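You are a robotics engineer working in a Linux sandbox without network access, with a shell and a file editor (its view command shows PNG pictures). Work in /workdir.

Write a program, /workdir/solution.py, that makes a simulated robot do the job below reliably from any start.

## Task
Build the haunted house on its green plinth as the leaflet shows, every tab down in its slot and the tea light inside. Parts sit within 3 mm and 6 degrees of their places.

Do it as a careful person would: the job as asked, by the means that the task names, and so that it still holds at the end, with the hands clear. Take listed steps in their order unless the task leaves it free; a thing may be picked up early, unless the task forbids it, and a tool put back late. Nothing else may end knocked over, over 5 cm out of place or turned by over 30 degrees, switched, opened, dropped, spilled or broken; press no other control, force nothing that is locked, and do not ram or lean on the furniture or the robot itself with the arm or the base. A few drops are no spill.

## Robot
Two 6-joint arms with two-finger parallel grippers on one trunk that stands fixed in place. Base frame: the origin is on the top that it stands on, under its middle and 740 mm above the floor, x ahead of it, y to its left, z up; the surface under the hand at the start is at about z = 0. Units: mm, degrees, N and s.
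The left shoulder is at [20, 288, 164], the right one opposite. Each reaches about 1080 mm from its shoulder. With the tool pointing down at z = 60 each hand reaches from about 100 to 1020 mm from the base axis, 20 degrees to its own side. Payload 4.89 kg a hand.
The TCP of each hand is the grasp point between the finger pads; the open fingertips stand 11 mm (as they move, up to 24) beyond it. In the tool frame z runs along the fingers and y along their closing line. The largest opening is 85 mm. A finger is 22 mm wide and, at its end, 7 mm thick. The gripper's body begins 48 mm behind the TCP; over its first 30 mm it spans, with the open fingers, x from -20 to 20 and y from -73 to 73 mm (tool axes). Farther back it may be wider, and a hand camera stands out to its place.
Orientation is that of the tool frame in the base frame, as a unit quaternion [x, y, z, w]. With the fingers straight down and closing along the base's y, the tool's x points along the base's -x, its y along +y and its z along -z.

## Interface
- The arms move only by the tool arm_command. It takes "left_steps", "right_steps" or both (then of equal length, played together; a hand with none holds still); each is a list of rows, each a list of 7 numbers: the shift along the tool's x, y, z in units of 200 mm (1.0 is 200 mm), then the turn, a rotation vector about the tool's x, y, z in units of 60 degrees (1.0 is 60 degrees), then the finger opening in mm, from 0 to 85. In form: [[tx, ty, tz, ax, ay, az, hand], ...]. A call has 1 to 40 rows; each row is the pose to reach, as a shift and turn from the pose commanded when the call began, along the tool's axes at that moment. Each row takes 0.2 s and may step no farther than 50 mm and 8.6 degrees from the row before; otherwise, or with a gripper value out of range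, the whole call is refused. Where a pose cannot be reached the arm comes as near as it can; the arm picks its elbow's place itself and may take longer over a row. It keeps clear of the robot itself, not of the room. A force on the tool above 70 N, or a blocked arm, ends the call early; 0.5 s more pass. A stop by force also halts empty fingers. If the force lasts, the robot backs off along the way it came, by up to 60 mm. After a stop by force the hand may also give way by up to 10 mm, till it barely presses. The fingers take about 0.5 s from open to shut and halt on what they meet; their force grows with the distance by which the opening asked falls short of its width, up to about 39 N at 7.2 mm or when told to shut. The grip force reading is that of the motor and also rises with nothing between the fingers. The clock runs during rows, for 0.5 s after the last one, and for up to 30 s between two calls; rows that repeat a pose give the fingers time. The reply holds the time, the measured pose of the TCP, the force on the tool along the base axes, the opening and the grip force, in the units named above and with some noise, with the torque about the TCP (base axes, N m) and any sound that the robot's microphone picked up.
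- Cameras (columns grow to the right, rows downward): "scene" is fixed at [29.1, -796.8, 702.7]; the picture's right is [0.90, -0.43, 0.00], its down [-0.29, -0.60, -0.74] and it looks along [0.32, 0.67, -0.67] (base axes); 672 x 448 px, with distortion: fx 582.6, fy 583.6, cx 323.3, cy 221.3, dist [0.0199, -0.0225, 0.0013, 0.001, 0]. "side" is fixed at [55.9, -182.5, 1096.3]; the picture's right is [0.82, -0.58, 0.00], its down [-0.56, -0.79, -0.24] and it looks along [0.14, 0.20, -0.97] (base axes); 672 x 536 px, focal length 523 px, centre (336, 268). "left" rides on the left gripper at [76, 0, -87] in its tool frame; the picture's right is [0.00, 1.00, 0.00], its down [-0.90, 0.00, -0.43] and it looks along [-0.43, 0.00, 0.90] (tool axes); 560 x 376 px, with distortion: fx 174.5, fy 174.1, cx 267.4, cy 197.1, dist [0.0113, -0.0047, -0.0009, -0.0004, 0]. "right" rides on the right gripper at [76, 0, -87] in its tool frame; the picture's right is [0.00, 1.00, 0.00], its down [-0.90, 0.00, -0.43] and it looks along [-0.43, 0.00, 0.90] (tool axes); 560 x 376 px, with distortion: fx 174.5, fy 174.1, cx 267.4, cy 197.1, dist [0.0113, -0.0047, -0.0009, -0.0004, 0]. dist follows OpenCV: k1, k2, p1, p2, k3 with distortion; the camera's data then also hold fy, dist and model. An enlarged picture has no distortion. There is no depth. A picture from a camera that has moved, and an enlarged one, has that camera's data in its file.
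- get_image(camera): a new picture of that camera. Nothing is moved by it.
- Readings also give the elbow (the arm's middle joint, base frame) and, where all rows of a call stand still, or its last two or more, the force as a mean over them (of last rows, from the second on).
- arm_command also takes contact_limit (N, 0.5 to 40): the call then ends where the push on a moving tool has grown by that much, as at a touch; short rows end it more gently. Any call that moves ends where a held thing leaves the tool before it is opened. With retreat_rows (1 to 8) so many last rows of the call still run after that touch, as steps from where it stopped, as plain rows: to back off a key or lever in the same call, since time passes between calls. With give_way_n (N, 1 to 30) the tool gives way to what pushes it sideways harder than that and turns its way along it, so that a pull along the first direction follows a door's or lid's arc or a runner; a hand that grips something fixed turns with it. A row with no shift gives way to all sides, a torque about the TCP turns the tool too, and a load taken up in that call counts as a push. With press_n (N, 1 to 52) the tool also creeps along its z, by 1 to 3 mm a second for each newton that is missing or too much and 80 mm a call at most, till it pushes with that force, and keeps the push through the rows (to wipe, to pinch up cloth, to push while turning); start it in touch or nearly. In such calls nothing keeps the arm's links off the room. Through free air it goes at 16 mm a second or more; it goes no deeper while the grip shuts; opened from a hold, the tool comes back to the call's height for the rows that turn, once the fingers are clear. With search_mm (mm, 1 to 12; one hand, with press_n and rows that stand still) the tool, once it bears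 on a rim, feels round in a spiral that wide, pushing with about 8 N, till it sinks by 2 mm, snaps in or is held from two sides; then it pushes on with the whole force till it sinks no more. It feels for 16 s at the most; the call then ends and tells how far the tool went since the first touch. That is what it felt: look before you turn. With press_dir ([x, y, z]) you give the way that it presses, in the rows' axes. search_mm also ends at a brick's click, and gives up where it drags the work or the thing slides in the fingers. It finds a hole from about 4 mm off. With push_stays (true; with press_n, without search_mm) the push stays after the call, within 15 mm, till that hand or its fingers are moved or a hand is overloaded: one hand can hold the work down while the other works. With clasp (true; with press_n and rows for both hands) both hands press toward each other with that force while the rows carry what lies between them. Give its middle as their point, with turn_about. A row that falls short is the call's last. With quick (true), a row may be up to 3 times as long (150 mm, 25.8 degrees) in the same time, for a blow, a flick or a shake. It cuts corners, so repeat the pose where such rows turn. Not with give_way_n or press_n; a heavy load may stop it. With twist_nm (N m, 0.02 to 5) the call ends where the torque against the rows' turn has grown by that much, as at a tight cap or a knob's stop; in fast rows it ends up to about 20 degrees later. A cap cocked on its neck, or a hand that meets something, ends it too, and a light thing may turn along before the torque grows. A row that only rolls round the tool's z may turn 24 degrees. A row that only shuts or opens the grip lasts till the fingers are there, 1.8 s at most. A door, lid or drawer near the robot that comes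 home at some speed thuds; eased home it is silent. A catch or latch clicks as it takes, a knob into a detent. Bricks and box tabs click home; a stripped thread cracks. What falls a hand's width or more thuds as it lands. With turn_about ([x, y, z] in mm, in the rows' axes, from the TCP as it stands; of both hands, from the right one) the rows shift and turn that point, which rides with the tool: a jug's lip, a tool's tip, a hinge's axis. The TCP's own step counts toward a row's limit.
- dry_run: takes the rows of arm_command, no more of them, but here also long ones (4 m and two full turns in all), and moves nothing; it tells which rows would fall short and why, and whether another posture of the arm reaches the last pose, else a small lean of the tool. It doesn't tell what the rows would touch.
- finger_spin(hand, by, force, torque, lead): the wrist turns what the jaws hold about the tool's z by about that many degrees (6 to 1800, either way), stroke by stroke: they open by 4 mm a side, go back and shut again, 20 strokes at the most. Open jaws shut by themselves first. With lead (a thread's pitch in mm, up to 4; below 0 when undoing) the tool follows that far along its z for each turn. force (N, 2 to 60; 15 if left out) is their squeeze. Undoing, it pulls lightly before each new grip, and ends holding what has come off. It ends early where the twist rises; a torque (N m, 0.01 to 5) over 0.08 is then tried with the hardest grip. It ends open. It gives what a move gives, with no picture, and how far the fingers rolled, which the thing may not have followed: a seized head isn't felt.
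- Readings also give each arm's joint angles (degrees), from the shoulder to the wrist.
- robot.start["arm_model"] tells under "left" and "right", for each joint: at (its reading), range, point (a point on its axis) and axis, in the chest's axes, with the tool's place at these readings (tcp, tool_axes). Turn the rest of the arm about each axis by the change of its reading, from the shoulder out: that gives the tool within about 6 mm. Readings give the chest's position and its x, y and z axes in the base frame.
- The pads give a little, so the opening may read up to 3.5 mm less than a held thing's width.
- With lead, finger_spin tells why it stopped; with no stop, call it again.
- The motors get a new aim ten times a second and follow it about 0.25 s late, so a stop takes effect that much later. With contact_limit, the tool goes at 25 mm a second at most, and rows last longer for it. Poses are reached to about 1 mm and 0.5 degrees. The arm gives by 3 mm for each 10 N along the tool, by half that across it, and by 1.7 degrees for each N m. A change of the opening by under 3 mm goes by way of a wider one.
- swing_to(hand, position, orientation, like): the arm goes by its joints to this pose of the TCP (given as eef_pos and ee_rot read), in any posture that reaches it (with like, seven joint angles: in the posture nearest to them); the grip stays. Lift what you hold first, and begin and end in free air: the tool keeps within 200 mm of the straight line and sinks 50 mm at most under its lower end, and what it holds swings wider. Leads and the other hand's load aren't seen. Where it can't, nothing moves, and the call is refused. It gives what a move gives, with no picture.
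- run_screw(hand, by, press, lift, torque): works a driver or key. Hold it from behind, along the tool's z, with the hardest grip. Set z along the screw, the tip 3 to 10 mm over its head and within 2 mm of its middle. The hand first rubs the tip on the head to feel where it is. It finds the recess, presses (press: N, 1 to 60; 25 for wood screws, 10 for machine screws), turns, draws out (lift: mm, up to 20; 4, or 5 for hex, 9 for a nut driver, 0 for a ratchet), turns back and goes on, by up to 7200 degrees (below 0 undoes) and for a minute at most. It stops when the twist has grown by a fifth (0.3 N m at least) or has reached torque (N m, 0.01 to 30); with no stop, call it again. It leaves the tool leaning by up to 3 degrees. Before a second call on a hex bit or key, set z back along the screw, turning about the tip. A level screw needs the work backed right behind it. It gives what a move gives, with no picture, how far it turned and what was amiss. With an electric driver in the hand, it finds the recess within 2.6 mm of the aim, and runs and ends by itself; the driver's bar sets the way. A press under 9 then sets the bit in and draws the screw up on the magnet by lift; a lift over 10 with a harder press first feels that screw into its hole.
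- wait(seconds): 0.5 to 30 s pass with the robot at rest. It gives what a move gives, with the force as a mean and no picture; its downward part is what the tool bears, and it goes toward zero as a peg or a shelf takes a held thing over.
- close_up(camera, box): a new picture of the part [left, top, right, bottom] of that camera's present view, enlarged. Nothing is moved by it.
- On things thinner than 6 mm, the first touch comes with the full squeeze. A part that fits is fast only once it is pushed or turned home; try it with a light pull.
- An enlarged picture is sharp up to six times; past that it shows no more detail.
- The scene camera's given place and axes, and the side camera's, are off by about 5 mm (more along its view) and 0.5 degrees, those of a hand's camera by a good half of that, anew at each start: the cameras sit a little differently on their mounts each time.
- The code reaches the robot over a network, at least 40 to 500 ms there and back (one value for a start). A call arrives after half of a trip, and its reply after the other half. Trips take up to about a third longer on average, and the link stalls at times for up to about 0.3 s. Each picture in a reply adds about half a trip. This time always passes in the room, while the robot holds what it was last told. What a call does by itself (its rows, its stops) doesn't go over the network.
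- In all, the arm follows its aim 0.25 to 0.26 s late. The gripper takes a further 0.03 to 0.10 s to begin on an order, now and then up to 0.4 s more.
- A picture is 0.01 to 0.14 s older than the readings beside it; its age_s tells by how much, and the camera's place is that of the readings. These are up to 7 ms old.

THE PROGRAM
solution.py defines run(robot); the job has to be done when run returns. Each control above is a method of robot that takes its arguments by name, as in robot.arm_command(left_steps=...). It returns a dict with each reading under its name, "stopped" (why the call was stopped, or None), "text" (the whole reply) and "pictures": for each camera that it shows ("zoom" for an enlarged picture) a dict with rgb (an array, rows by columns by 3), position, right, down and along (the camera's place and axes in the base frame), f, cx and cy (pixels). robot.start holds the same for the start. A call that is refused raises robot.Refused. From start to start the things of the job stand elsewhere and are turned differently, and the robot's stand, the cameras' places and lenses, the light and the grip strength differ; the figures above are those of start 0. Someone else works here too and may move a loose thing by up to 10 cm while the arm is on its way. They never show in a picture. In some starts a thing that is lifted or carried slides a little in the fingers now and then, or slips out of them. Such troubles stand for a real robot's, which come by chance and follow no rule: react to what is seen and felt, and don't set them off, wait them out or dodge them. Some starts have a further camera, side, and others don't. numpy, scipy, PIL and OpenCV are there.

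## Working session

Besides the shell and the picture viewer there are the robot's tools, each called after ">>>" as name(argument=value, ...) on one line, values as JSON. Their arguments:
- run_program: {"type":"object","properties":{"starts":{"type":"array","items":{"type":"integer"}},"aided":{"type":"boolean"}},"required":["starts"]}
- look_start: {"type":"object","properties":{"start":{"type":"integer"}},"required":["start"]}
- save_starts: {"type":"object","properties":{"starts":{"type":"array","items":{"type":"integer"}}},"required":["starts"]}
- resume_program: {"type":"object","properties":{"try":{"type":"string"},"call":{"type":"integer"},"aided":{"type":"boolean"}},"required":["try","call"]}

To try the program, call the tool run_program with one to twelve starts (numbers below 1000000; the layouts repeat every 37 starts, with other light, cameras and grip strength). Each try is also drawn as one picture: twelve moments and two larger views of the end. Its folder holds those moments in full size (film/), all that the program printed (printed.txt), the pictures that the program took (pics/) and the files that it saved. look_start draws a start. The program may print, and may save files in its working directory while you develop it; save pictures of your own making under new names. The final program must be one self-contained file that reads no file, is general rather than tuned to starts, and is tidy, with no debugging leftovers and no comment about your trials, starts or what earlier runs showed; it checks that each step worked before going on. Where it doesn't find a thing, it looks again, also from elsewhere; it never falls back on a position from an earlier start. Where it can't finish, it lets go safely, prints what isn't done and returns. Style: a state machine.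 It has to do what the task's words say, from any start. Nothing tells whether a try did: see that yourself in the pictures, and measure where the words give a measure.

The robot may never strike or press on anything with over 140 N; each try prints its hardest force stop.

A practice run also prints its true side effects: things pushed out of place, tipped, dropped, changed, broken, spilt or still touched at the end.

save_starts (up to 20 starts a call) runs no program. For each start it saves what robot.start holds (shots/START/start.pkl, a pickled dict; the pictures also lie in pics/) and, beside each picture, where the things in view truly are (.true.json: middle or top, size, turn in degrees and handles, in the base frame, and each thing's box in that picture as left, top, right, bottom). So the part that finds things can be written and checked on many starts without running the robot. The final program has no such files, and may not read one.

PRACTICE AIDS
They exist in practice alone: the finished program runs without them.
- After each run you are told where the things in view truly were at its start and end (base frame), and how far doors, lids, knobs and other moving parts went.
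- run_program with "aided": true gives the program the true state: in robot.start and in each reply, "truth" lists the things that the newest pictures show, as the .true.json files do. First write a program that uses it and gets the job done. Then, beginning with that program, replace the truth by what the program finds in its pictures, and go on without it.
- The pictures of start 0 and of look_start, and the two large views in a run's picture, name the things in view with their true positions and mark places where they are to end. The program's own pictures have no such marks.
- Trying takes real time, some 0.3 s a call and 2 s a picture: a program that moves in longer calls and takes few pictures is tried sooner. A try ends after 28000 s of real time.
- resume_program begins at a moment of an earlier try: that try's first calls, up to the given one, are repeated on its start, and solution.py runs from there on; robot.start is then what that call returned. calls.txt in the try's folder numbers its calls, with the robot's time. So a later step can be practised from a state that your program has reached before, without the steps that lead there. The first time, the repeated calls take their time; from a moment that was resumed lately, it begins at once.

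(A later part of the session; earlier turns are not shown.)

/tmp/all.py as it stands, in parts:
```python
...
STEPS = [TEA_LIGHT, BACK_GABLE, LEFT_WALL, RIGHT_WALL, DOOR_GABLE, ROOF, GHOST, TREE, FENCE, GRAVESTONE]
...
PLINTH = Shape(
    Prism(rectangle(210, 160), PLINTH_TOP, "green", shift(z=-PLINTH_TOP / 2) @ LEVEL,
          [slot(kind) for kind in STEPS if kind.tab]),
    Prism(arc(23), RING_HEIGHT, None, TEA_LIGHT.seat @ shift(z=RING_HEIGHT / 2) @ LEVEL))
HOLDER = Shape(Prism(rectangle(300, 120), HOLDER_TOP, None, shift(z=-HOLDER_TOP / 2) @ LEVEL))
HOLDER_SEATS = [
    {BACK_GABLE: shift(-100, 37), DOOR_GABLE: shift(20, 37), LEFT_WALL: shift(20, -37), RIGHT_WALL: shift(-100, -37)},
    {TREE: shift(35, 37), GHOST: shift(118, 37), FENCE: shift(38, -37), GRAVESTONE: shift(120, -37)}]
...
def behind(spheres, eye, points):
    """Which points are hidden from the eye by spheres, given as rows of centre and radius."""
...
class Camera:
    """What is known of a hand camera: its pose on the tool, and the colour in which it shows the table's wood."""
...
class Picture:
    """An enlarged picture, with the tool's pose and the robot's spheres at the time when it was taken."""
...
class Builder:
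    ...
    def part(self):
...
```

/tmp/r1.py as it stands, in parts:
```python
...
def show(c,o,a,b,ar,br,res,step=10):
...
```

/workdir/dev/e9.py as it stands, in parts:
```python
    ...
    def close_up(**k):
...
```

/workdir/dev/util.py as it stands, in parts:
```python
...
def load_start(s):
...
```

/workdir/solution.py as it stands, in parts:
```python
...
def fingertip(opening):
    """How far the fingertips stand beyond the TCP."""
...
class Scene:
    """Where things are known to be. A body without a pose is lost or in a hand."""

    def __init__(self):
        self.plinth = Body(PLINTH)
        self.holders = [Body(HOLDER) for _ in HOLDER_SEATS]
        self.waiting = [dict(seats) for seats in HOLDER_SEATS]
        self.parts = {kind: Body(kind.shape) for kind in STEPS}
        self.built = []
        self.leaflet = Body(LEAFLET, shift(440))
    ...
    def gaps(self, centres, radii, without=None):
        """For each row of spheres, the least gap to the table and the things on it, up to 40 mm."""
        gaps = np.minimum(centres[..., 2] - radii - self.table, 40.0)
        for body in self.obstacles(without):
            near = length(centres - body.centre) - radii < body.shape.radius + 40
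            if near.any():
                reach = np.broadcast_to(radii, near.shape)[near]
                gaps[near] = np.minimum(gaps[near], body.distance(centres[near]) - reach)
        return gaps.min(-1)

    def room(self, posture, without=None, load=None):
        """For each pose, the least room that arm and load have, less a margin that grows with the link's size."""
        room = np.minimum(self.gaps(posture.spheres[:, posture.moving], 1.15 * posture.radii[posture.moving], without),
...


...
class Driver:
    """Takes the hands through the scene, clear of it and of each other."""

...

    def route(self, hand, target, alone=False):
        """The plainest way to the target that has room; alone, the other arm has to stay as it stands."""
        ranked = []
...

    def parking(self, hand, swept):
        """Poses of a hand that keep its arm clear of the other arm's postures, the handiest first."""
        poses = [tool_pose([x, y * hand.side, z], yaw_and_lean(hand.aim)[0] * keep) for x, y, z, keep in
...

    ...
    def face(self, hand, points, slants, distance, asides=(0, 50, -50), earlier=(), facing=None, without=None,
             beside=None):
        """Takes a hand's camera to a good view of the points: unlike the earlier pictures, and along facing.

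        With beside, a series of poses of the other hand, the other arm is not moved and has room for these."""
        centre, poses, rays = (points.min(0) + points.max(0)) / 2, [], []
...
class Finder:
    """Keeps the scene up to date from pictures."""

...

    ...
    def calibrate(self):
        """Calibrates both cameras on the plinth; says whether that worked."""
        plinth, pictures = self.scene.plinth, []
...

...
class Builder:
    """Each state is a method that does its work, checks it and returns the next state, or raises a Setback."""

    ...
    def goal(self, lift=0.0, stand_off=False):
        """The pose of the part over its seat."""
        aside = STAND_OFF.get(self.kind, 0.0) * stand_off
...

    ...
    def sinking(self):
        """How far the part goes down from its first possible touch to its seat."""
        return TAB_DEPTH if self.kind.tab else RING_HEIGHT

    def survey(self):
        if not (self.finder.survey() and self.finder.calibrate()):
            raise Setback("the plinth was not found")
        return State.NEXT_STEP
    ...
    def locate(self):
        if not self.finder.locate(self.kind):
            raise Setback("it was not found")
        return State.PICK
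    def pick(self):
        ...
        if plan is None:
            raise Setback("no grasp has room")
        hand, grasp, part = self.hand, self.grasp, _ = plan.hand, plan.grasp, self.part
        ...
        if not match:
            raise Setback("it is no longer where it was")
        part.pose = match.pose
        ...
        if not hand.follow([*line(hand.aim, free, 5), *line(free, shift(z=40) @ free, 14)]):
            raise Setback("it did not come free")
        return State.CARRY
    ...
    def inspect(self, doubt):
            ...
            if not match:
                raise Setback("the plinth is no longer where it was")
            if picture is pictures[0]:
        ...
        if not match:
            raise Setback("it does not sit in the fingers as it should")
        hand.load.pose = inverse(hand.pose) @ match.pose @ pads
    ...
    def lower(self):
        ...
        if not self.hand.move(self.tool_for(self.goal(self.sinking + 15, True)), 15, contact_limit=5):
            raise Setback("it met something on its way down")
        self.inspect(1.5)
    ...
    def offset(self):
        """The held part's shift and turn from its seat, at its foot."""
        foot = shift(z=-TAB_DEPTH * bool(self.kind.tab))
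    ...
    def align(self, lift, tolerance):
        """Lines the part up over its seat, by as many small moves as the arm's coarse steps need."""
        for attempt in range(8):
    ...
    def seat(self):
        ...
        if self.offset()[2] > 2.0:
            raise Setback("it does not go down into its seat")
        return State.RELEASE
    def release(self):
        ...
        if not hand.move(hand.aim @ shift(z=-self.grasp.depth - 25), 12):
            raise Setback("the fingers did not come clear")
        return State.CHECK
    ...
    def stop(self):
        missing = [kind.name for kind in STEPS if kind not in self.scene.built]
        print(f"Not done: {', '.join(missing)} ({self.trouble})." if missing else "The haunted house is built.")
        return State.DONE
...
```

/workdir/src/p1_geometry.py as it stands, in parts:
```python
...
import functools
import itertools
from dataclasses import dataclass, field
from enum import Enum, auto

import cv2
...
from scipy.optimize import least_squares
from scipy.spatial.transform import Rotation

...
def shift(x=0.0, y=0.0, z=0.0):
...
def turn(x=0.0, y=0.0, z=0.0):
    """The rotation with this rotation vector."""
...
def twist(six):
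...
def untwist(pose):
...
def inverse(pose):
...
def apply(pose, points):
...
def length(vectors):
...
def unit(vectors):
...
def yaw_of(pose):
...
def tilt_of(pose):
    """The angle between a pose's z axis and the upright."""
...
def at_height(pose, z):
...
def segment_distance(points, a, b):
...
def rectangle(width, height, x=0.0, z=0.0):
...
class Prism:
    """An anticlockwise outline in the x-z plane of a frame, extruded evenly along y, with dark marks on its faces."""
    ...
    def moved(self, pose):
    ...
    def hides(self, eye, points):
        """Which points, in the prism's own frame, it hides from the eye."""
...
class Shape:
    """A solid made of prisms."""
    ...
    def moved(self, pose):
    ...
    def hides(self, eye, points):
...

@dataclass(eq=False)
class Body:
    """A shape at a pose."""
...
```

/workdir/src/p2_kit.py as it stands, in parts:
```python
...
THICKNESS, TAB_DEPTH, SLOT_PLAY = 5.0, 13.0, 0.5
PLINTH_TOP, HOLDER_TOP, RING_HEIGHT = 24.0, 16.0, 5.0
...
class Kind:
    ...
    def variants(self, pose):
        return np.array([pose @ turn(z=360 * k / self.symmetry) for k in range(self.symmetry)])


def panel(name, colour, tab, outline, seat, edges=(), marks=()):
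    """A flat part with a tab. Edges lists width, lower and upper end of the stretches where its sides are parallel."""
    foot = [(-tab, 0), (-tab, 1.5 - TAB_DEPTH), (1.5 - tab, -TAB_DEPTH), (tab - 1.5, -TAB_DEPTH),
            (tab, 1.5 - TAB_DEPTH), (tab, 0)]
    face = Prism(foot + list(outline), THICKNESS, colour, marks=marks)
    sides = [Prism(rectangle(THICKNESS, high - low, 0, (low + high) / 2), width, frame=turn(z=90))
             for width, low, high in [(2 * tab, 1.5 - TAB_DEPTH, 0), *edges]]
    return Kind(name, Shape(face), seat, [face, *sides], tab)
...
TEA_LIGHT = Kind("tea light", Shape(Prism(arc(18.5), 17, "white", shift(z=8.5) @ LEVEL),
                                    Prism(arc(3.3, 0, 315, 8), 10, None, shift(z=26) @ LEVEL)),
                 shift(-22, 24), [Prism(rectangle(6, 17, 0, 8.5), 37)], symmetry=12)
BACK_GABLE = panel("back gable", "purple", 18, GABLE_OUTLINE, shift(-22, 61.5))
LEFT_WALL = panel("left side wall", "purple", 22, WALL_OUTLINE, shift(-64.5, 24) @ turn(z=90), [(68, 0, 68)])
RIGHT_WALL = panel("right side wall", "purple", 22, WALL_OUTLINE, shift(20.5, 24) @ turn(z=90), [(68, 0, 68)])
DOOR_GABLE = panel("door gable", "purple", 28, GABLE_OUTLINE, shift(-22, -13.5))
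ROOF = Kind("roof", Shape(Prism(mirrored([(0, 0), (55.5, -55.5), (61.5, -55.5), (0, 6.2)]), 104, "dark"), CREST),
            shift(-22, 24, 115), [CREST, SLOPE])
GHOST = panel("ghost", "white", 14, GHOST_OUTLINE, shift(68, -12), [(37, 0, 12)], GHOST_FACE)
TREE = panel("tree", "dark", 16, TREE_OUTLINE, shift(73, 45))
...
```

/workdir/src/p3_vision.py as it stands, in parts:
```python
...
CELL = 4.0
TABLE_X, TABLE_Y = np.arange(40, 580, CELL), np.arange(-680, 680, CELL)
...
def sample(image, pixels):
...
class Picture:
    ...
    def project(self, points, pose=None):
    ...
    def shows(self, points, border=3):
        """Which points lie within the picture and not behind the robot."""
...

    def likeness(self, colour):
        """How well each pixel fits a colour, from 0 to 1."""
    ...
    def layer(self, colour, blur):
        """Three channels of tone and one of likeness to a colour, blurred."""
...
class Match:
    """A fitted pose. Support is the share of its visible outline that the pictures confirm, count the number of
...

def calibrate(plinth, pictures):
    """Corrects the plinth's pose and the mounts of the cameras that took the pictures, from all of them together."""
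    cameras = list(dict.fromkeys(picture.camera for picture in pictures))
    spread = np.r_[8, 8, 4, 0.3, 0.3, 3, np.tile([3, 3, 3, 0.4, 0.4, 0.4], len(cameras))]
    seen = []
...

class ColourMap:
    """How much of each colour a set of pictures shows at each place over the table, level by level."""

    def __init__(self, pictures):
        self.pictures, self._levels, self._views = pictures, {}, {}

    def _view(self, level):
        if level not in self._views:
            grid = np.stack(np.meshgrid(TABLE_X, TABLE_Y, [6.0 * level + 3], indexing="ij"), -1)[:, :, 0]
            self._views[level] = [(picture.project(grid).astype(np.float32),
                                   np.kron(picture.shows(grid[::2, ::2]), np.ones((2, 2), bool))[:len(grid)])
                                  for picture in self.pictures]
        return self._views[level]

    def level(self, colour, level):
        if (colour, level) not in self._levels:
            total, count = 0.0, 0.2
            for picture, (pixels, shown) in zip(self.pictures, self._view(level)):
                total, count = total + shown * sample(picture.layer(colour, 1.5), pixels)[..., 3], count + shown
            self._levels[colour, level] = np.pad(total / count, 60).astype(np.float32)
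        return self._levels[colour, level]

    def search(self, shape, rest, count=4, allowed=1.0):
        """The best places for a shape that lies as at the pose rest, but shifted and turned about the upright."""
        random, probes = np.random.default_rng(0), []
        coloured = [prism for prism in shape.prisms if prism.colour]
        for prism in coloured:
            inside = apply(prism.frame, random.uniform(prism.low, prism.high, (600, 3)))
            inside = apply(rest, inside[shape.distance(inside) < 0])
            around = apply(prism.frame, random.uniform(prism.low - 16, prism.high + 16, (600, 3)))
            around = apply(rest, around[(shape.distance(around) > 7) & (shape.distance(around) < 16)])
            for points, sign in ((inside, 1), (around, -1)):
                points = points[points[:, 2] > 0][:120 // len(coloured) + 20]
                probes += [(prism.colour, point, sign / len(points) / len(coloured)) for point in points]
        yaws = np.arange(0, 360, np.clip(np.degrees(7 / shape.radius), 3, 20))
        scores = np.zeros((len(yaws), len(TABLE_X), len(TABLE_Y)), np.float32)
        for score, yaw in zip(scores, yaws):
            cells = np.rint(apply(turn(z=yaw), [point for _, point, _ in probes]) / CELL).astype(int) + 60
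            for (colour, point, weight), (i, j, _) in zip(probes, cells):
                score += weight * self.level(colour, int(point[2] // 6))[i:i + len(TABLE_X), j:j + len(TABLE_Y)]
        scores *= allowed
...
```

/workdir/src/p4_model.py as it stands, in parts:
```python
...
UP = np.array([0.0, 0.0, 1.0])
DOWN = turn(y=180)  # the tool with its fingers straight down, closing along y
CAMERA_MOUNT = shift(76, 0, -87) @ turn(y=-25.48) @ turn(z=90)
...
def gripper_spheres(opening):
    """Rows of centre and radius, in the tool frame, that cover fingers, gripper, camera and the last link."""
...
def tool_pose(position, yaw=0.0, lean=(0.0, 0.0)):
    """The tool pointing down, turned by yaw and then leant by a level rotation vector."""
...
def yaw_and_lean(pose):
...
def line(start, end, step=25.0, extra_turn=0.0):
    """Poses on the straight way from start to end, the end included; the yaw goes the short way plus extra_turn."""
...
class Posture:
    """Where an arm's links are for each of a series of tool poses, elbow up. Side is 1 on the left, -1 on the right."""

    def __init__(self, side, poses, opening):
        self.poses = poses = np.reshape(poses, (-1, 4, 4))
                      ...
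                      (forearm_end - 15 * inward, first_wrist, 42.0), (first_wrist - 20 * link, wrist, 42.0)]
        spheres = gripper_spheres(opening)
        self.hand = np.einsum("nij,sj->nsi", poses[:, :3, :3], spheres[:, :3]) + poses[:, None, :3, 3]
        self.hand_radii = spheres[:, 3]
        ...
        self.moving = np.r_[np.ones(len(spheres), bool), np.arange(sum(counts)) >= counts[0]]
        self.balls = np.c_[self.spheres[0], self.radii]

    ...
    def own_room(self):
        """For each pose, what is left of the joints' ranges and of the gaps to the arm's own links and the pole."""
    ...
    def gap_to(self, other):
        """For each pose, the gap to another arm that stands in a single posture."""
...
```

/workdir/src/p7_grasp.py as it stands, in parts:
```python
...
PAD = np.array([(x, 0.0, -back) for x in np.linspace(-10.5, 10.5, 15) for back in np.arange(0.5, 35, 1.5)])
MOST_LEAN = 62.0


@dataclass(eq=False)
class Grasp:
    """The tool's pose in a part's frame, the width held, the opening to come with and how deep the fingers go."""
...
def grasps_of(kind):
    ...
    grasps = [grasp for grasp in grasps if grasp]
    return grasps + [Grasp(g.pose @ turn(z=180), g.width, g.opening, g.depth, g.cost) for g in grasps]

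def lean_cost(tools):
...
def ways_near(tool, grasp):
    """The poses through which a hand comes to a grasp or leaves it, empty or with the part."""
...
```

View /tmp/a.png

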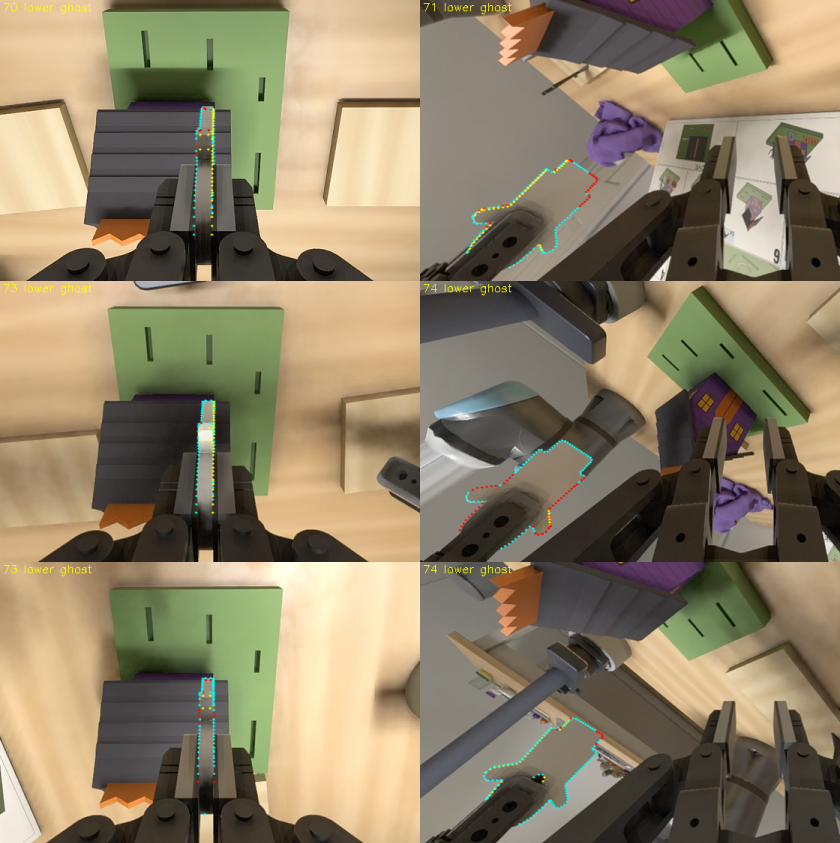

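```bash
cd /workdir && cp -r src /tmp/src_v15 && python3 - <<'EOF'
import re
def sub(f,a,b,n=1):
    s=open(f).read(); assert a in s,(f,a); open(f,'w').write(s.replace(a,b,n))
# ---- model: load spheres
f='src/p4_model.py'
sub(f,'''    """Where an arm's links are for each of a series of tool poses, elbow up. Side is 1 on the left, -1 on the right."""

    def __init__(self, side, poses, opening):''','''    """Where an arm's links are for each of a series of tool poses, elbow up. Side is 1 on the left, -1 on the right."""

    def __init__(self, side, poses, opening, load=None):''')
sub(f,'''        spheres = gripper_spheres(opening)
        self.hand =''','''        cargo = np.insert(load.points[::4], 3, 2.0, axis=1) if load else np.zeros((0, 4))
        spheres = np.concatenate([cargo, gripper_spheres(opening)])
        self.hand =''')
sub(f,"self.balls = np.c_[self.spheres[0], self.radii]","self.balls = np.c_[self.spheres[0], self.radii][len(cargo):]")
EOF
cat > src/p5_hand.py <<'EOF'


# ----------------------------------------------------------------------------------------------------------------------
# The hands
# ----------------------------------------------------------------------------------------------------------------------

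class Setback(Exception):
    """A step did not go as planned."""


class Hand:
    """One arm with its gripper and camera. Its load is the held body, posed in the tool frame."""

    def __init__(self, robot, name, side):
        self.robot, self.name, self.side = robot, name, side
        self.camera, self.load, self.other = Camera(CAMERA_MOUNT), None, None
        view = robot.start["pictures"][name]
        self.view_focal, self.view_centre = view["f"], np.array([view["cx"], view["cy"]])
        self.view_size = np.array(np.shape(view["rgb"])[1::-1])
        self.read(robot.start)
        self.aim, self.grip = self.pose, min(self.opening, 85.0)

    def read(self, reply):
        self.pose = shift(*reply[self.name + "_eef_pos"])
        self.pose[:3, :3] = Rotation.from_quat(reply[self.name + "_ee_rot"]).as_matrix()
        self.opening = reply[self.name + "_opening"]
        self.force = np.array(reply[self.name + "_ft_force"])

    @property
    def posture(self):
        return self.posture_at(self.pose)

    def posture_at(self, poses):
        return Posture(self.side, poses, np.clip(max(self.opening, self.grip), 0, 85), self.load)

    @property
    def held(self):
        """The load as a body of the scene."""
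        return Body(self.load.shape, self.pose @ self.load.pose)

    def gap_to_other(self, posture):
        return posture.gap_to(self.other.posture)

    def rows(self, poses):
        moves = [untwist(inverse(self.aim) @ pose) for pose in poses]
        return [[*map(float, move[:3] / 200), *map(float, move[3:] / 60), float(self.grip)] for move in moves]

    def command(self, poses, **options):
        """One call of the arm; says whether it ran to its end."""
        try:
            reply = self.robot.arm_command(**{self.name + "_steps": self.rows(poses)}, **options)
        except self.robot.Refused as refusal:
            raise Setback(f"a move was refused: {refusal}") from refusal
        self.read(reply)
        self.other.read(reply)
        error = untwist(inverse(poses[-1]) @ self.pose)
        arrived = not reply["stopped"] and length(error[:3]) < 7 and length(error[3:]) < 2
        self.aim = poses[-1] @ twist(0.1 * error) if arrived and "press_n" not in options else self.pose
        for hand in (self, self.other):
            if hand.load and hand.opening < 2.0:
                hand.load = None
                raise Setback("it slipped out of the fingers")
        return arrived

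    def follow(self, poses, **options):
        """Goes through the poses, in as many calls as that takes; says whether it got to the last."""
        poses = list(poses)
        while poses:
            count = 1
            while count < min(len(poses), 38) and length(untwist(inverse(self.aim) @ poses[count])[3:]) < 100:
                count += 1
            rows, poses = poses[:count], poses[count:]
            if not self.command(rows + rows[-1:] * (not poses), **options):
                return False
        return True

    def move(self, target, step=25.0, **options):
        return self.follow(line(self.aim, target, step), **options)

    def settle(self, target, tolerance):
        """Closes in on a pose that is nearly reached."""
        for attempt in range(4):
            if length(self.pose[:3, 3] - target[:3, 3]) < tolerance:
                break
            self.move(shift(z=0.2 * (-1) ** attempt) @ target, 5.0)

    def set_grip(self, opening):
        self.grip = opening
        self.command([self.aim] * 3)

    def let_go(self, opening, back):
        """Opens the fingers and draws them back; says whether they came clear."""
        self.load = None
        self.set_grip(opening)
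        return self.move(self.aim @ shift(z=-back), 12)

    def press_down(self, force, rows, **options):
        """Creeps down until it pushes with the force."""
        along = [float(value) for value in self.aim[:3, :3].T @ -UP]
        self.command([self.aim] * rows, press_n=force, press_dir=along, **options)

    def photograph(self, points, margin=10.0):
        """An enlarged picture of the part of the view that holds these points."""
        local = apply(inverse(self.pose @ self.camera.mount), points)
        depth = np.maximum(local[:, 2:], 30.0)
        pixels = self.view_centre + self.view_focal * local[:, :2] / depth
        low = np.clip((pixels - margin * self.view_focal / depth).min(0), 0, self.view_size)
        high = np.clip((pixels + margin * self.view_focal / depth).max(0), 0, self.view_size)
        size = np.ceil(self.view_size * np.clip(((high - low) / self.view_size).max(), 1 / 6, 1))
        corner = np.clip((low + high - size) // 2, 0, self.view_size - size)
        reply = self.robot.close_up(camera=self.name, box=[int(v) for v in (*corner, *(corner + size))])
        spheres = np.concatenate([self.posture.balls, self.other.posture.balls])
        return Picture(reply["pictures"]["zoom"], self.camera, self.pose, spheres)
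EOF
cat > src/p6_scene.py <<'EOF'


# ----------------------------------------------------------------------------------------------------------------------
# The scene, and moving through it
# ----------------------------------------------------------------------------------------------------------------------

TRAVEL_HEIGHT = 310.0
ARM_GAP = 32.0
LEAFLET = Shape(Prism([(0, 0), (330, 0), (330, 265), (193, 265)], 640))
CUPBOARD = Shape(Prism(rectangle(400, 200, 200, 100), 1600))
CLOTHS = [Shape(*(Prism([(-100, 0), (100, 0), (50, 125), (-50, 125)], 130, colour, turn(z=yaw)) for yaw in (0, 90)))
          for colour in ("purple", "orange")]


@dataclass(eq=False)
class Stand(Body):
    """The plinth or a holder, with the seats of the parts that stand in it."""
    seats: dict = field(default_factory=dict)

    @property
    def loaded_shape(self):
        parts = [prism.moved(seat) for kind, seat in self.seats.items() for prism in kind.shape.prisms]
        return Shape(*self.shape.prisms, *parts)


class Scene:
    """Where things are known to be. A body without a pose is lost or in a hand."""

    def __init__(self):
        self.table = 0.0
        self.plinth = Stand(PLINTH)
        self.stands = [self.plinth, *(Stand(HOLDER, seats=dict(seats)) for seats in HOLDER_SEATS)]
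        self.parts = {kind: Body(kind.shape) for kind in STEPS}
        self.leaflet = Body(LEAFLET, shift(440))
        self.cupboard = Body(CUPBOARD, shift(430, 0, 790))
        self.cloths = [Body(shape) for shape in CLOTHS]

    def kit(self, without=None):
        return [body for body in [*self.stands, *self.parts.values()] if body.pose is not None and body is not without]

    def obstacles(self, without=None):
        return [*self.kit(without), self.leaflet, self.cupboard, *(c for c in self.cloths if c.pose is not None)]

    def seat(self, kind):
        return self.plinth.pose @ kind.seat

    def stand_of(self, kind):
        return next((stand for stand in self.stands if kind in stand.seats), None)

    def put_stand(self, stand, pose):
        stand.pose = pose
        for kind, seat in stand.seats.items():
            self.parts[kind].pose = pose @ seat
        if stand is self.plinth:
            self.leaflet.pose = shift(max(self.leaflet.pose[0, 3], stand.points[:, 0].max() + 10))

    def take_out(self, kind, pose=None):
        """Notes that a part stands in no slot any more."""
        for stand in self.stands:
            stand.seats.pop(kind, None)
        self.parts[kind].pose = pose

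    def gaps(self, centres, radii, without=None):
        """For each row of spheres, the least gap to the table and the things on it, up to 40 mm."""
        gaps = np.minimum(centres[..., 2] - radii - self.table, 40.0)
        for body in self.obstacles(without):
            near = length(centres - body.centre) - radii < body.shape.radius + 40
            if near.any():
                reach = np.broadcast_to(radii, near.shape)[near]
                gaps[near] = np.minimum(gaps[near], body.distance(centres[near]) - reach)
        return gaps.min(-1)

    def room(self, posture, without=None):
        """For each pose, the least room that arm and load have, less a margin that grows with the link's size."""
        gaps = self.gaps(posture.spheres[:, posture.moving], 1.15 * posture.radii[posture.moving], without)
        return np.minimum(gaps, posture.own_room() + 5)


def routes(hand, start, target):
    """Ways through free air from one pose to another, the plainest and lowest first."""
    lowest = max(start[2, 3], target[2, 3])
    highest = max(lowest, TRAVEL_HEIGHT)
    heights = np.linspace(lowest, highest, 4) if hand.load else [highest]
    overs = [[at_height(start, height), at_height(target, height)] for height in heights]
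    middle = (start[:3, 3] + target[:3, 3]) / 2
    homes = [tool_pose([max(middle[0], 370), middle[1], highest]), tool_pose([400, 220 * hand.side, highest + 30])]
    for stops in [[], *overs, *([overs[-1][0], home, overs[-1][1]] for home in homes)]:
        way = [start[None]]
        for stop in [*stops, target]:
            if np.abs(stop - way[-1][-1]).max() > 1e-6:
                legs = [line(way[-1][-1], stop, 25.0 if hand.load else 40.0, extra) for extra in (0, 360, -360)]
                way.append(min(legs, key=lambda leg: np.abs(np.diff(
                    hand.posture_at(np.concatenate([way[-1][-1:], leg])).roll)).sum()))
        yield np.concatenate(way)


class Driver:
    """Takes the hands through the scene, clear of it and of each other."""

    def __init__(self, scene):
        self.scene = scene

    def route(self, hand, target, alone=False):
        """The plainest way to the target that has room; alone, the other arm has to stay as it stands."""
        ranked = []
        for rank, way in enumerate(routes(hand, hand.aim, target)):
            posture = hand.posture_at(way)
            room = self.scene.room(posture)
            distance = np.minimum(length(way[:, :3, 3] - way[0, :3, 3]), length(way[:, :3, 3] - way[-1, :3, 3]))
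            wanted = np.minimum(np.minimum(room[0], room[-1]) + 0.2 * distance - 1, 15)
            apart = hand.gap_to_other(posture)
            blocked = apart.min() < min(ARM_GAP, apart[0])
            if room.min() > min(room[0], 1) - 1 and not (blocked and alone):
                ranked.append((max((wanted - room).max(), 0) + 3 * blocked + 0.1 * rank, rank, way))
                if ranked[-1][0] < 1:
                    break
        return min(ranked)[2] if ranked else None

    def parking(self, hand, swept):
        """Poses of a hand that keep its arm clear of the other arm's postures, the handiest first."""
        poses = [tool_pose([x, y * hand.side, z], yaw_and_lean(hand.aim)[0] * keep) for x, y, z, keep in
                 itertools.product((260, 340, 430), (230, 320, 420, 540, 700), (330, 440), (0, 1))]
        room = self.scene.room(hand.posture_at(np.array(poses)))
        ranked = []
        for pose in itertools.compress(poses, room > 8):
            gap = swept.gap_to(hand.posture_at(pose)).min()
            if gap > ARM_GAP - 8:
                ranked.append((length(untwist(inverse(hand.aim) @ pose)) - 12 * min(gap, 80), len(ranked), pose))
        return [pose for _, _, pose in sorted(ranked)]

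    def make_way(self, hand, poses):
        """Moves the other arm if it stands where this hand's arm has to go; says whether the way is free."""
        swept = hand.posture_at(poses)
        if hand.gap_to_other(swept).min() > ARM_GAP + 8:
            return True
        for pose in self.parking(hand.other, swept)[:12]:
            way = self.route(hand.other, pose, alone=True)
            if way is not None and hand.other.follow(way[1:]):
                return True
        return hand.gap_to_other(swept).min() > ARM_GAP - 8

    def go(self, hand, target, then=(), alone=False):
        """Takes a hand to a pose in free air and says whether it got there.

        Unless it goes alone, the other arm makes way for it, also for the poses that are to follow."""
        way = self.route(hand, target, alone)
        return way is not None and (alone or self.make_way(hand, np.array([*way, *then]))) and hand.follow(way[1:])

    def face(self, hand, points, slants, distance, asides=(0, 50, -50), earlier=(), facing=None, without=None,
             beside=None):
        """Takes a hand's camera to a good view of the points: unlike the earlier pictures, and along facing.

        Beside lists poses that the other arm needs room for, first that of the picture; it is then not moved."""
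        centre, poses, rays = (points.min(0) + points.max(0)) / 2, [], []
        for azimuth, slant, aside in itertools.product(range(0, 360, 20), slants, asides):
            rays.append(apply(turn(z=azimuth) @ turn(y=slant), UP))
            pose = turn(z=azimuth + 180) @ turn(y=-max(slant - 22, 0)) @ turn(z=aside) @ DOWN
            poses.append(shift(*(centre + distance * rays[-1] - apply(pose, CAMERA_MOUNT[:3, 3]))) @ pose)
        poses, rays, alone = np.array(poses), np.array(rays), beside is not None
        posture = hand.posture_at(poses)
        room = self.scene.room(posture)
        others = [hand.other.posture_at(pose) for pose in (*(beside if alone else ()), hand.other.pose)]
        apart = np.min([posture.gap_to(other) for other in others], 0) > ARM_GAP + 8
        score = np.minimum(room, 25) / 50 + 0.4 * apart - np.abs(posture.roll - hand.posture.roll) / 500
        score -= length(poses[:, :3, 3] - hand.pose[:3, 3]) / 800
        if facing is not None:
            score += 3 * np.minimum(np.abs(rays @ facing), 0.6)
        if earlier:
            before = unit(np.array([picture.pose[:3, 3] for picture in earlier]) - centre)
            score += 2 * np.minimum(length(rays[:, None] - before).min(1), 0.9)
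        usable = np.flatnonzero((room > 8) & (apart | (not alone)))
        usable = usable[np.argsort(-score[usable])][:60]
        points, bodies = points[::len(points) // 40 + 1], self.scene.obstacles(without)
        for k in usable:
            eye = centre + distance * rays[k]
            hidden = [body.hides(eye, points) for body in bodies
                      if segment_distance(body.centre, eye, centre) < body.shape.radius + 60]
            hidden.append(behind(np.c_[posture.arm[k], posture.arm_radii], eye, points))
            if alone or apart[k]:
                hidden.append(behind(others[0].balls, eye, points))
            score[k] -= 4 * np.any(hidden, 0).mean()
        return any(self.go(hand, poses[k], alone=alone) for k in usable[np.argsort(-score[usable])][:10])
EOF
python3 - <<'EOF'
s=open('/workdir/src/p7_grasp.py').read()
head=s[:s.index('@dataclass(eq=False)\nclass Plan:')]
head=head.replace('MOST_LEAN = 62.0\n','''MOST_LEAN = 62.0
HANDOVER_COST = 3.0
HANDOVER_BACK = 90.0
''')
head=head.replace('''    return grasps + [Grasp(g.pose @ turn(z=180), g.width, g.opening, g.depth, g.cost) for g in grasps]''','''    return grasps + [replace(grasp, pose=grasp.pose @ turn(z=180)) for grasp in grasps]''')
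open('/workdir/src/p7_grasp.py','w').write(head+'''def gripper_gap(first, second):
    """The least gap between two grippers that come to, hold and leave the same part."""
    def swept(grasp):
        stages = [(0, grasp.width), (0, grasp.opening), (15, grasp.opening), (35, grasp.opening)]
        spheres = np.concatenate([gripper_spheres(opening) - (0, 0, back, 0) for back, opening in stages])
        return apply(grasp.pose, spheres[:, :3]), spheres[:, 3]

    (centres, radii), (other_centres, other_radii) = swept(first), swept(second)
    return (cdist(centres, other_centres) - radii[:, None] - other_radii).min()


def shortfall(room, wanted=8.0):
    return np.maximum(wanted - room, 0) ** 2 / 40


@dataclass(eq=False)
class Plan:
    """Which hand takes a part and how, and the part's pose at that moment."""
    cost: float
    hand: Hand = None
    grasp: Grasp = None
    pose: np.ndarray = None
    direct: bool = True

    def __bool__(self):
        return self.hand is not None


class Planner:
    """Finds grasps that have room both where a part is and where it has to go."""

    def __init__(self, scene, driver, hands):
        self.scene, self.driver, self.hands = scene, driver, hands

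    def holding(self, hand, kind, grasp, pose, least_room=1.5):
        """The plan to hold a part at that variant of a pose which costs least."""
        variants = kind.variants(pose)
        tools = variants @ grasp.pose
        costs = lean_cost(tools)
        usable = np.isfinite(costs)
        if usable.any():
            ways = np.concatenate([ways_near(tool, grasp) for tool in tools[usable]])
            body, shut = self.scene.parts[kind], Posture(hand.side, tools[usable], grasp.width)
            wide = self.scene.room(Posture(hand.side, ways, grasp.opening), body).reshape(usable.sum(), -1)
            tight = np.minimum(self.scene.room(shut, body), wide[:, 0])
            on_the_way = wide[:, 1:].min(1)
            crowding = (shortfall(tight) + shortfall(on_the_way)) / 2 + np.abs(shut.roll) / 900
            costs[usable] += np.where((tight > least_room) & (on_the_way > 1.5), crowding, np.inf)
        return Plan(costs.min(), hand, grasp, variants[costs.argmin()])

    def detour_cost(self, plan):
        """What it takes to have the other arm out of the way."""
        hand, grasp = plan.hand, plan.grasp
        swept = Posture(hand.side, ways_near(plan.pose @ grasp.pose, grasp), grasp.opening)
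        for cost, (x, y) in ((0.0, (400, 300)), (0.7, (400, 540)), (1.2, (300, 700))):
            if swept.gap_to(Posture(-hand.side, tool_pose([x, -y * hand.side, 330]), 85)).min() > ARM_GAP:
                return cost
        return 2.0 if self.driver.parking(hand.other, swept) else np.inf

    def seating(self, hand, kind, grasp):
        """The plan to put a part in its seat with this grasp."""
        plan = self.holding(hand, kind, grasp, self.scene.seat(kind))
        return replace(plan, cost=plan.cost + self.detour_cost(plan)) if np.isfinite(plan.cost) else Plan(np.inf)

    @staticmethod
    def candidates(kind, poses):
        """A part's grasps with the least that each can cost at these poses, the cheapest first."""
        grasps = grasps_of(kind)
        tools, costs = np.array([grasp.pose for grasp in grasps]), np.array([grasp.cost for grasp in grasps])
        for pose in poses:
            costs += lean_cost(kind.variants(pose)[:, None] @ tools).min(0)
        return [(costs[k], grasps[k]) for k in np.argsort(costs) if np.isfinite(costs[k])]

    def picking(self, kind, failed):
        """The best plan to pick a part up: to take it straight to its seat, or to hand it over on the way."""
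        source, best = self.scene.parts[kind].pose, Plan(np.inf)
        for direct, poses, extra in ((True, [source, self.scene.seat(kind)], 0.0), (False, [source], HANDOVER_COST)):
            for (least, grasp), hand in itertools.product(self.candidates(kind, poses), self.hands):
                if least + extra >= best.cost - 0.3:
                    break
                plan = replace(self.holding(hand, kind, grasp, source, -2.5), direct=direct)
                plan.cost += grasp.cost + extra + 0.3 * (hand.side * source[1, 3] < 0)
                plan.cost += sum(2.0 for old in failed if old.hand is hand and length(
                    untwist(inverse(old.pose @ old.grasp.pose) @ plan.pose @ grasp.pose)) < 30)
                if plan.cost < best.cost:
                    plan.cost += self.detour_cost(plan)
                if plan.cost < best.cost and direct:
                    plan.cost += self.seating(hand, kind, grasp).cost
                if plan.cost < best.cost and (direct or self.handover(hand, kind, grasp)):
                    best = plan
        return best

    def handover(self, giver, kind, held):
        """The best plan for the other hand to take a part over in the air."""
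        best = Plan(np.inf)
        for least, grasp in self.candidates(kind, [self.scene.seat(kind)]):
            if least >= best.cost - 0.5:
                break
            turned = [replace(grasp, pose=pose @ grasp.pose) for pose in kind.variants(np.eye(4))]
            gap, grasp = max(((gripper_gap(held, each), each) for each in turned), key=lambda pair: pair[0])
            cost = grasp.cost + shortfall(gap, 12) if gap > 4 else np.inf
            if cost < best.cost:
                cost += self.seating(giver.other, kind, grasp).cost
            if cost < best.cost and (pose := self.meeting(giver, kind, held, grasp)) is not None:
                best = Plan(cost, giver.other, grasp, pose)
        return best

    def meeting(self, giver, kind, held, grasp):
        """A pose of the part at which both hands can hold it, low and over free table if that can be."""
        backs = -held.pose[:3, 2], -grasp.pose[:3, 2]
        upward, toward_giver = unit(backs[0] + backs[1]), unit(backs[0] - backs[1])
        level = shift()
        level[:3, :3] = np.cross(toward_giver, upward), toward_giver, upward
        turns = np.array([turn(z=heading + 90 - 90 * giver.side) @ turn(x=lean) @ level @ shift(*-kind.shape.centre)
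                          for heading in (0, 30, -30, 60, -60) for lean in (0, 20, -20)])
        places = np.array(list(itertools.product((260, 330, 400), range(-210, 211, 70), (110, 170, 250))), float)
        poses = np.concatenate([shift(*place) @ turns for place in places])
        costs = np.repeat(places[:, 2] / 100 + np.abs(places[:, 1]) / 400
                          + np.maximum(200 - length((places - self.scene.plinth.centre)[:, :2]), 0) / 50, len(turns))
        load, back = Body(kind.shape, inverse(held.pose)), shift(z=-HANDOVER_BACK)
        stages = [(giver.side, held.pose, held.opening, load), (-giver.side, grasp.pose, grasp.opening, None),
                  (giver.side, held.pose @ back, held.opening, None), (-giver.side, grasp.pose @ back, grasp.opening, None)]
        for side, tool, opening, cargo in stages:
            room = self.scene.room(Posture(side, poses @ tool, opening, cargo), self.scene.parts[kind])
            poses, costs = poses[room > 12], (costs + shortfall(room, 25) / 4)[room > 12]
            if not len(poses):
                return None
        for pose in poses[np.argsort(costs)][:40]:
            gives, takes, left, comes = (Posture(side, pose @ tool, opening, cargo) for side, tool, opening, cargo in stages)
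            if min(comes.gap_to(gives), left.gap_to(takes)) > ARM_GAP + 4:
                return pose
        return None

    def setting_down(self, hand):
        """Poses of a hand that hold its load just over free table, the best first."""
        held = hand.held
        lowest = min(held.points[:, 2].min(), (hand.posture.hand[0, :, 2] - hand.posture.hand_radii).min())
        moves = np.array([(x - held.centre[0], y - held.centre[1], self.scene.table + 30 - lowest)
                          for x in range(160, 421, 30) for y in range(-560, 561, 30)])
        poses = np.array([shift(*move) @ hand.pose for move in moves])
        low = np.repeat(held.points[None, ::6], len(moves), 0) + moves[:, None]
        low[..., 2] = self.scene.table + 45
        costs = length(moves[:, :2]) / 30 - np.minimum(self.scene.room(hand.posture_at(poses)), 27)
        return poses[np.argsort(costs - self.scene.gaps(low, 0.0))]
''')
s=open('/workdir/src/p1_geometry.py').read()
s=s.replace('from dataclasses import dataclass, field','from dataclasses import dataclass, field, replace').replace('from scipy.spatial.transform','from scipy.spatial.distance import cdist\nfrom scipy.spatial.transform')
open('/workdir/src/p1_geometry.py','w').write(s)
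EOF
```

```text
(no output)
```

```bash
cd /workdir && wc -l src/*.py && tail -30 src/p7_grasp.py && git status 2>/dev/null | head -3; grep -n "cargo" src/p4_model.py
```

```text
  219 src/p1_geometry.py
   78 src/p2_kit.py
  296 src/p3_vision.py
  128 src/p4_model.py
  113 src/p5_hand.py
  182 src/p6_scene.py
  214 src/p7_grasp.py
  147 src/p8_finder.py
  213 src/p9_build.py
 1590 total
                          for heading in (0, 30, -30, 60, -60) for lean in (0, 20, -20)])
        places = np.array(list(itertools.product((260, 330, 400), range(-210, 211, 70), (110, 170, 250))), float)
        poses = np.concatenate([shift(*place) @ turns for place in places])
        costs = np.repeat(places[:, 2] / 100 + np.abs(places[:, 1]) / 400
                          + np.maximum(200 - length((places - self.scene.plinth.centre)[:, :2]), 0) / 50, len(turns))
        load, back = Body(kind.shape, inverse(held.pose)), shift(z=-HANDOVER_BACK)
        stages = [(giver.side, held.pose, held.opening, load), (-giver.side, grasp.pose, grasp.opening, None),
                  (giver.side, held.pose @ back, held.opening, None), (-giver.side, grasp.pose @ back, grasp.opening, None)]
        for side, tool, opening, cargo in stages:
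            room = self.scene.room(Posture(side, poses @ tool, opening, cargo), self.scene.parts[kind])
            poses, costs = poses[room > 12], (costs + shortfall(room, 25) / 4)[room > 12]
            if not len(poses):
                return None
        for pose in poses[np.argsort(costs)][:40]:
            gives, takes, left, comes = (Posture(side, pose @ tool, opening, cargo) for side, tool, opening, cargo in stages)
            if min(comes.gap_to(gives), left.gap_to(takes)) > ARM_GAP + 4:
                return pose
        return None

    def setting_down(self, hand):
        """Poses of a hand that hold its load just over free table, the best first."""
        held = hand.held
        lowest = min(held.points[:, 2].min(), (hand.posture.hand[0, :, 2] - hand.posture.hand_radii).min())
        moves = np.array([(x - held.centre[0], y - held.centre[1], self.scene.table + 30 - lowest)
                          for x in range(160, 421, 30) for y in range(-560, 561, 30)])
        poses = np.array([shift(*move) @ hand.pose for move in moves])
        low = np.repeat(held.points[None, ::6], len(moves), 0) + moves[:, None]
        low[..., 2] = self.scene.table + 45
        costs = length(moves[:, :2]) / 30 - np.minimum(self.scene.room(hand.posture_at(poses)), 27)
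        return poses[np.argsort(costs - self.scene.gaps(low, 0.0))]
96:        cargo = np.insert(load.points[::4], 3, 2.0, axis=1) if load else np.zeros((0, 4))
97:        spheres = np.concatenate([cargo, gripper_spheres(opening)])
107:        self.balls = np.c_[self.spheres[0], self.radii][len(cargo):]
```

```bash
cd /workdir && python3 - <<'EOF'
f='src/p3_vision.py'
s=open(f).read()
s=s[:s.index('class ColourMap:')]+'''class ColourMap:
    """How much of each colour a set of pictures shows over the table, level by level, apart from known bodies."""

    LEVEL_HEIGHT, BORDER = 6.0, 60

    def __init__(self, pictures, known):
        self.pictures, self._levels = pictures, {}
        self.masks = [picture.mask(known) for picture in pictures]

    def level(self, colour, level):
        if (colour, level) not in self._levels:
            grid = np.stack(np.meshgrid(TABLE_X, TABLE_Y, self.LEVEL_HEIGHT * (level + 0.5), indexing="ij"), -1)[:, :, 0]
            total, count = 0.0, 0.2
            for picture, mask in zip(self.pictures, self.masks):
                pixels = picture.project(grid)
                shown = np.kron(picture.shows(grid[::2, ::2]), np.ones((2, 2)))[:len(grid)] * sample(mask, pixels)
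                total, count = total + shown * sample(picture.layer(colour, 1.5), pixels)[..., 3], count + shown
            self._levels[colour, level] = np.pad(total / count, self.BORDER).astype(np.float32)
        return self._levels[colour, level]

    def search(self, shape, rest, count):
        """Scores and poses of the best places for a shape that lies as at rest, but shifted and turned on the table."""
        random, probes = np.random.default_rng(0), []
        coloured = [prism for prism in shape.prisms if prism.colour]
        for prism in coloured:
            inside = apply(prism.frame, random.uniform(prism.low, prism.high, (600, 3)))
            inside = apply(rest, inside[shape.distance(inside) < 0])
            around = apply(prism.frame, random.uniform(prism.low - 16, prism.high + 16, (600, 3)))
            around = apply(rest, around[(shape.distance(around) > 7) & (shape.distance(around) < 16)])
            for points, sign in ((inside, 1), (around, -1)):
                points = points[points[:, 2] > 0][:120 // len(coloured) + 20]
                probes += [(prism.colour, point, sign / len(points) / len(coloured)) for point in points]
        yaws = np.arange(0, 360, np.clip(np.degrees(7 / shape.radius), 3, 20))
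        scores = np.zeros((len(yaws), len(TABLE_X), len(TABLE_Y)), np.float32)
        for score, yaw in zip(scores, yaws):
            cells = np.rint(apply(turn(z=yaw), [point for _, point, _ in probes]) / CELL).astype(int) + self.BORDER
            for (colour, point, weight), (i, j, _) in zip(probes, cells):
                level = self.level(colour, int(point[2] // self.LEVEL_HEIGHT))
                score += weight * level[i:i + len(TABLE_X), j:j + len(TABLE_Y)]
        places = []
        for _ in range(count):
            k, i, j = np.unravel_index(scores.argmax(), scores.shape)
            places.append((float(scores[k, i, j]), shift(TABLE_X[i], TABLE_Y[j]) @ turn(z=yaws[k]) @ rest))
            alike = np.abs((yaws - yaws[k] + 180) % 360 - 180) < (25 if shape.radius > 30 else 181)
            scores[alike, max(i - 6, 0):i + 7, max(j - 6, 0):j + 7] = -1
        return places
'''
s=s.replace('''    def likeness(self, colour):''','''    def mask(self, bodies):
        """An image that is 0 where the bodies may show, and 1 elsewhere."""
        mask = np.ones(self.rgb.shape[:2], np.float32)
        for body in bodies:
            if self.shows(body.points).any():
                cv2.fillConvexPoly(mask, cv2.convexHull(self.project(body.points).astype(np.int32)), 0.0)
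        return cv2.erode(mask, np.ones((5, 5)))

    def likeness(self, colour):''')
open(f,'w').write(s)
f='src/p2_kit.py'
s=open(f).read()
s=s.replace('''for k in range(self.symmetry)])
''','''for k in range(self.symmetry)])

    def rests(self):
        """Ways in which the part may have come to lie: on the table, or flat on a holder or the plinth."""
        turns = [turn(x=angle) for angle in (0, 40, 70, 90, 110, 145)] + [turn(x=45) @ turn(y=90), turn(y=135)]
        flat = turn(x=90 * bool(self.tab))
        for pose, height in [*((pose, 2.0) for pose in turns), (flat, HOLDER_TOP), (flat, PLINTH_TOP)]:
            points = apply(pose, self.shape.points)
            yield shift(*-points[:, :2].mean(0), height - points[:, 2].min()) @ pose
''',1)
open(f,'w').write(s)
EOF
cat > src/p8_finder.py <<'EOF'


# ----------------------------------------------------------------------------------------------------------------------
# Finding things
# ----------------------------------------------------------------------------------------------------------------------

# For the left hand: its place and yaw, and the ranges of x and y that its picture is to show.
OVERVIEWS = [((400, 240, -120), (90, 480), (0, 600)), ((330, 190, 75), (90, 500), (130, 620)),
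             ((290, 130, -20), (70, 520), (-200, 350))]
CALIBRATION_VIEWS = [(10, 0, 300), (55, 50, 300), (20, -50, 270), (55, -50, 320), (25, 50, 280)]
NEIGHBOURHOOD = np.array(list(itertools.product(range(-100, 101, 40), range(-100, 101, 40), [20])), float)


class Finder:
    """Keeps the scene up to date from pictures."""

    def __init__(self, scene, driver, hands):
        self.scene, self.driver, self.hands = scene, driver, hands
        self.overviews = 0

    def overview(self):
        """Pictures of the table by the empty hands; each time from slightly other places."""
        pictures, change = [], (0, 1, -1)[self.overviews % 3]
        self.overviews += 1
        for hand, ((x, y, yaw), xs, ys) in itertools.product(self.hands, OVERVIEWS):
            place = [x + 30 * change, (y - 50 * abs(change)) * hand.side, 340]
            if not hand.load and self.driver.go(hand, tool_pose(place, (yaw + 25 * change) * hand.side)):
                pictures.append(hand.photograph([(i, j * hand.side, 20) for i in xs for j in ys], 0))
        return pictures

    def close_views(self, points, count, distance=250.0, body=None):
        """Pictures of some points from several sides, by whichever empty hand can get there."""
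        pictures = []
        for hand in sorted(self.hands, key=lambda hand: -hand.side * points[:, 1].mean()):
            while not hand.load and len(pictures) < count and self.driver.face(
                    hand, points, (25, 45), distance, earlier=pictures, without=body,
                    facing=body.pose[:3, 1] if body and not pictures else None):
                pictures.append(hand.photograph(points, 18))
        return pictures

    def learn_wood(self, pictures):
        table = np.array(list(itertools.product(range(100, 440, 10), range(-600, 600, 10), [0])), float)
        for hand in self.hands:
            seen = [sample(picture.rgb, picture.project(table[picture.shows(table)])[None])[0]
                    for picture in pictures if picture.camera is hand.camera]
            if seen:
                hand.camera.wood = np.median(np.concatenate(seen), 0)

    def find(self, pictures, shape, last, rests, spread, own):
        """Fits a shape where it was last, and if it is not plainly there, at the likeliest places of the table."""
        known = [body for body in self.scene.parts.values() if body.pose is not None and body not in own]
        matches = [Match(last) if last is None else fit(shape, last, pictures, spread / 2, known)]
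        if matches[0].support < 0.72 and any(prism.colour for prism in shape.prisms):
            colours = ColourMap(pictures, known)
            places = [place for rest in rests for place in colours.search(shape, shift(z=self.scene.table) @ rest, 3)]
            places.sort(key=lambda place: -place[0])
            matches += [fit(shape, pose, pictures, spread, known, (0.5, 1.0)) for _, pose in places[:12]]
        matches = [match for match in matches
                   if match and Body(shape, match.pose).points[:, 2].min() > self.scene.table - 6]
        return max(matches, key=lambda match: match.support + match.sharpness, default=Match(last))

    def find_stand(self, pictures, stand):
        """Finds a stand with its parts. A part that is missing from a holder then counts as lost."""
        scene, own = self.scene, [self.scene.parts[kind] for kind in stand.seats]
        rest = shift(z=PLINTH_TOP if stand is scene.plinth else HOLDER_TOP)
        match = self.find(pictures, stand.loaded_shape, stand.pose, [rest], np.array([6, 6, 2.5, 0, 0, 3]), own)
        if match:
            scene.put_stand(stand, match.pose)
        for kind, body in zip(list(stand.seats), own):
            if match and stand is not scene.plinth:
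                seen = fit(kind.shape, body.pose, pictures, np.array([2, 2, 2, 1, 1, 1]), scene.kit(body), [1.0])
                if seen.count > 60 and seen.support < 0.4:
                    scene.take_out(kind)

    def survey(self, near=None):
        """Finds everything anew, with a closer look round a place; with a part in a hand, only the plinth."""
        scene, busy = self.scene, any(hand.load for hand in self.hands)
        pictures = [] if near is None else self.close_views(NEIGHBOURHOOD + near * (1, 1, 0), 3, 330.0)
        pictures += self.overview()
        if scene.plinth.pose is None:
            self.learn_wood(pictures)
        for stand in [scene.plinth] if busy else scene.stands:
            self.find_stand(pictures, stand)
        for kind, body in scene.parts.items():
            if not busy and scene.stand_of(kind) is None:
                spread = np.array([6, 6, 6, 10, 10, 10])
                body.pose = self.find(pictures, kind.shape, body.pose, kind.rests(), spread, [body]).pose
        for cloth in scene.cloths:
            if cloth.pose is None:
                score, pose = ColourMap(pictures, scene.kit()).search(cloth.shape, np.eye(4), 1)[0]
                cloth.pose = pose if score > 0.15 else None

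    def calibrate(self):
        """Calibrates both cameras on the plinth; says whether that worked."""
        plinth, pictures = self.scene.plinth, []
        for hand in self.hands:
            taken = []
            for slant, aside, distance in CALIBRATION_VIEWS:
                if self.driver.face(hand, plinth.points, [slant], distance, [aside], taken[-2:], without=plinth):
                    taken.append(hand.photograph(plinth.points))
            pictures += taken
        if not calibrate(plinth, pictures, [hand.camera for hand in self.hands]):
            return False
        self.scene.table = plinth.pose[2, 3] - PLINTH_TOP
        return True

    def examine(self, kind):
        """Measures a part where it is thought to be, and its holder by it; says whether it is there."""
        body, holder = self.scene.parts[kind], self.scene.stand_of(kind)
        if body.pose is None:
            return False
        spread = np.array([5, 5, 3, 1, 1, 3] if holder else [5, 5, 5, 7, 7, 7])
        match = fit(kind.shape, body.pose, self.close_views(body.points, 2, body=body), spread, self.scene.kit(body))
        if match and holder:
            self.scene.put_stand(holder, shift(*(match.pose - body.pose)[:3, 3]) @ holder.pose)
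        if match:
            body.pose = match.pose
        return bool(match)

    def anchor(self, pictures, others=()):
        """Measures the plinth in the first picture that shows it, and places the other pictures by it."""
        scene, found = self.scene, False
        for picture in pictures:
            match = fit(PLINTH, scene.plinth.pose, [picture], np.array([2, 2, 0.7, 0, 0, 0.7]),
                        [*scene.kit(scene.plinth), *others])
            if match and match.count > 50:
                if not found:
                    scene.put_stand(scene.plinth, match.pose)
                picture.tool, found = scene.plinth.pose @ inverse(match.pose) @ picture.tool, True
        if not found:
            raise Setback("the plinth is no longer where it was")

    def measure_load(self, hand, pictures):
        """Measures how a part sits in the fingers, in which it may have slid or swung."""
        pads = shift(z=fingertip(max(hand.opening, 0)) - 10)
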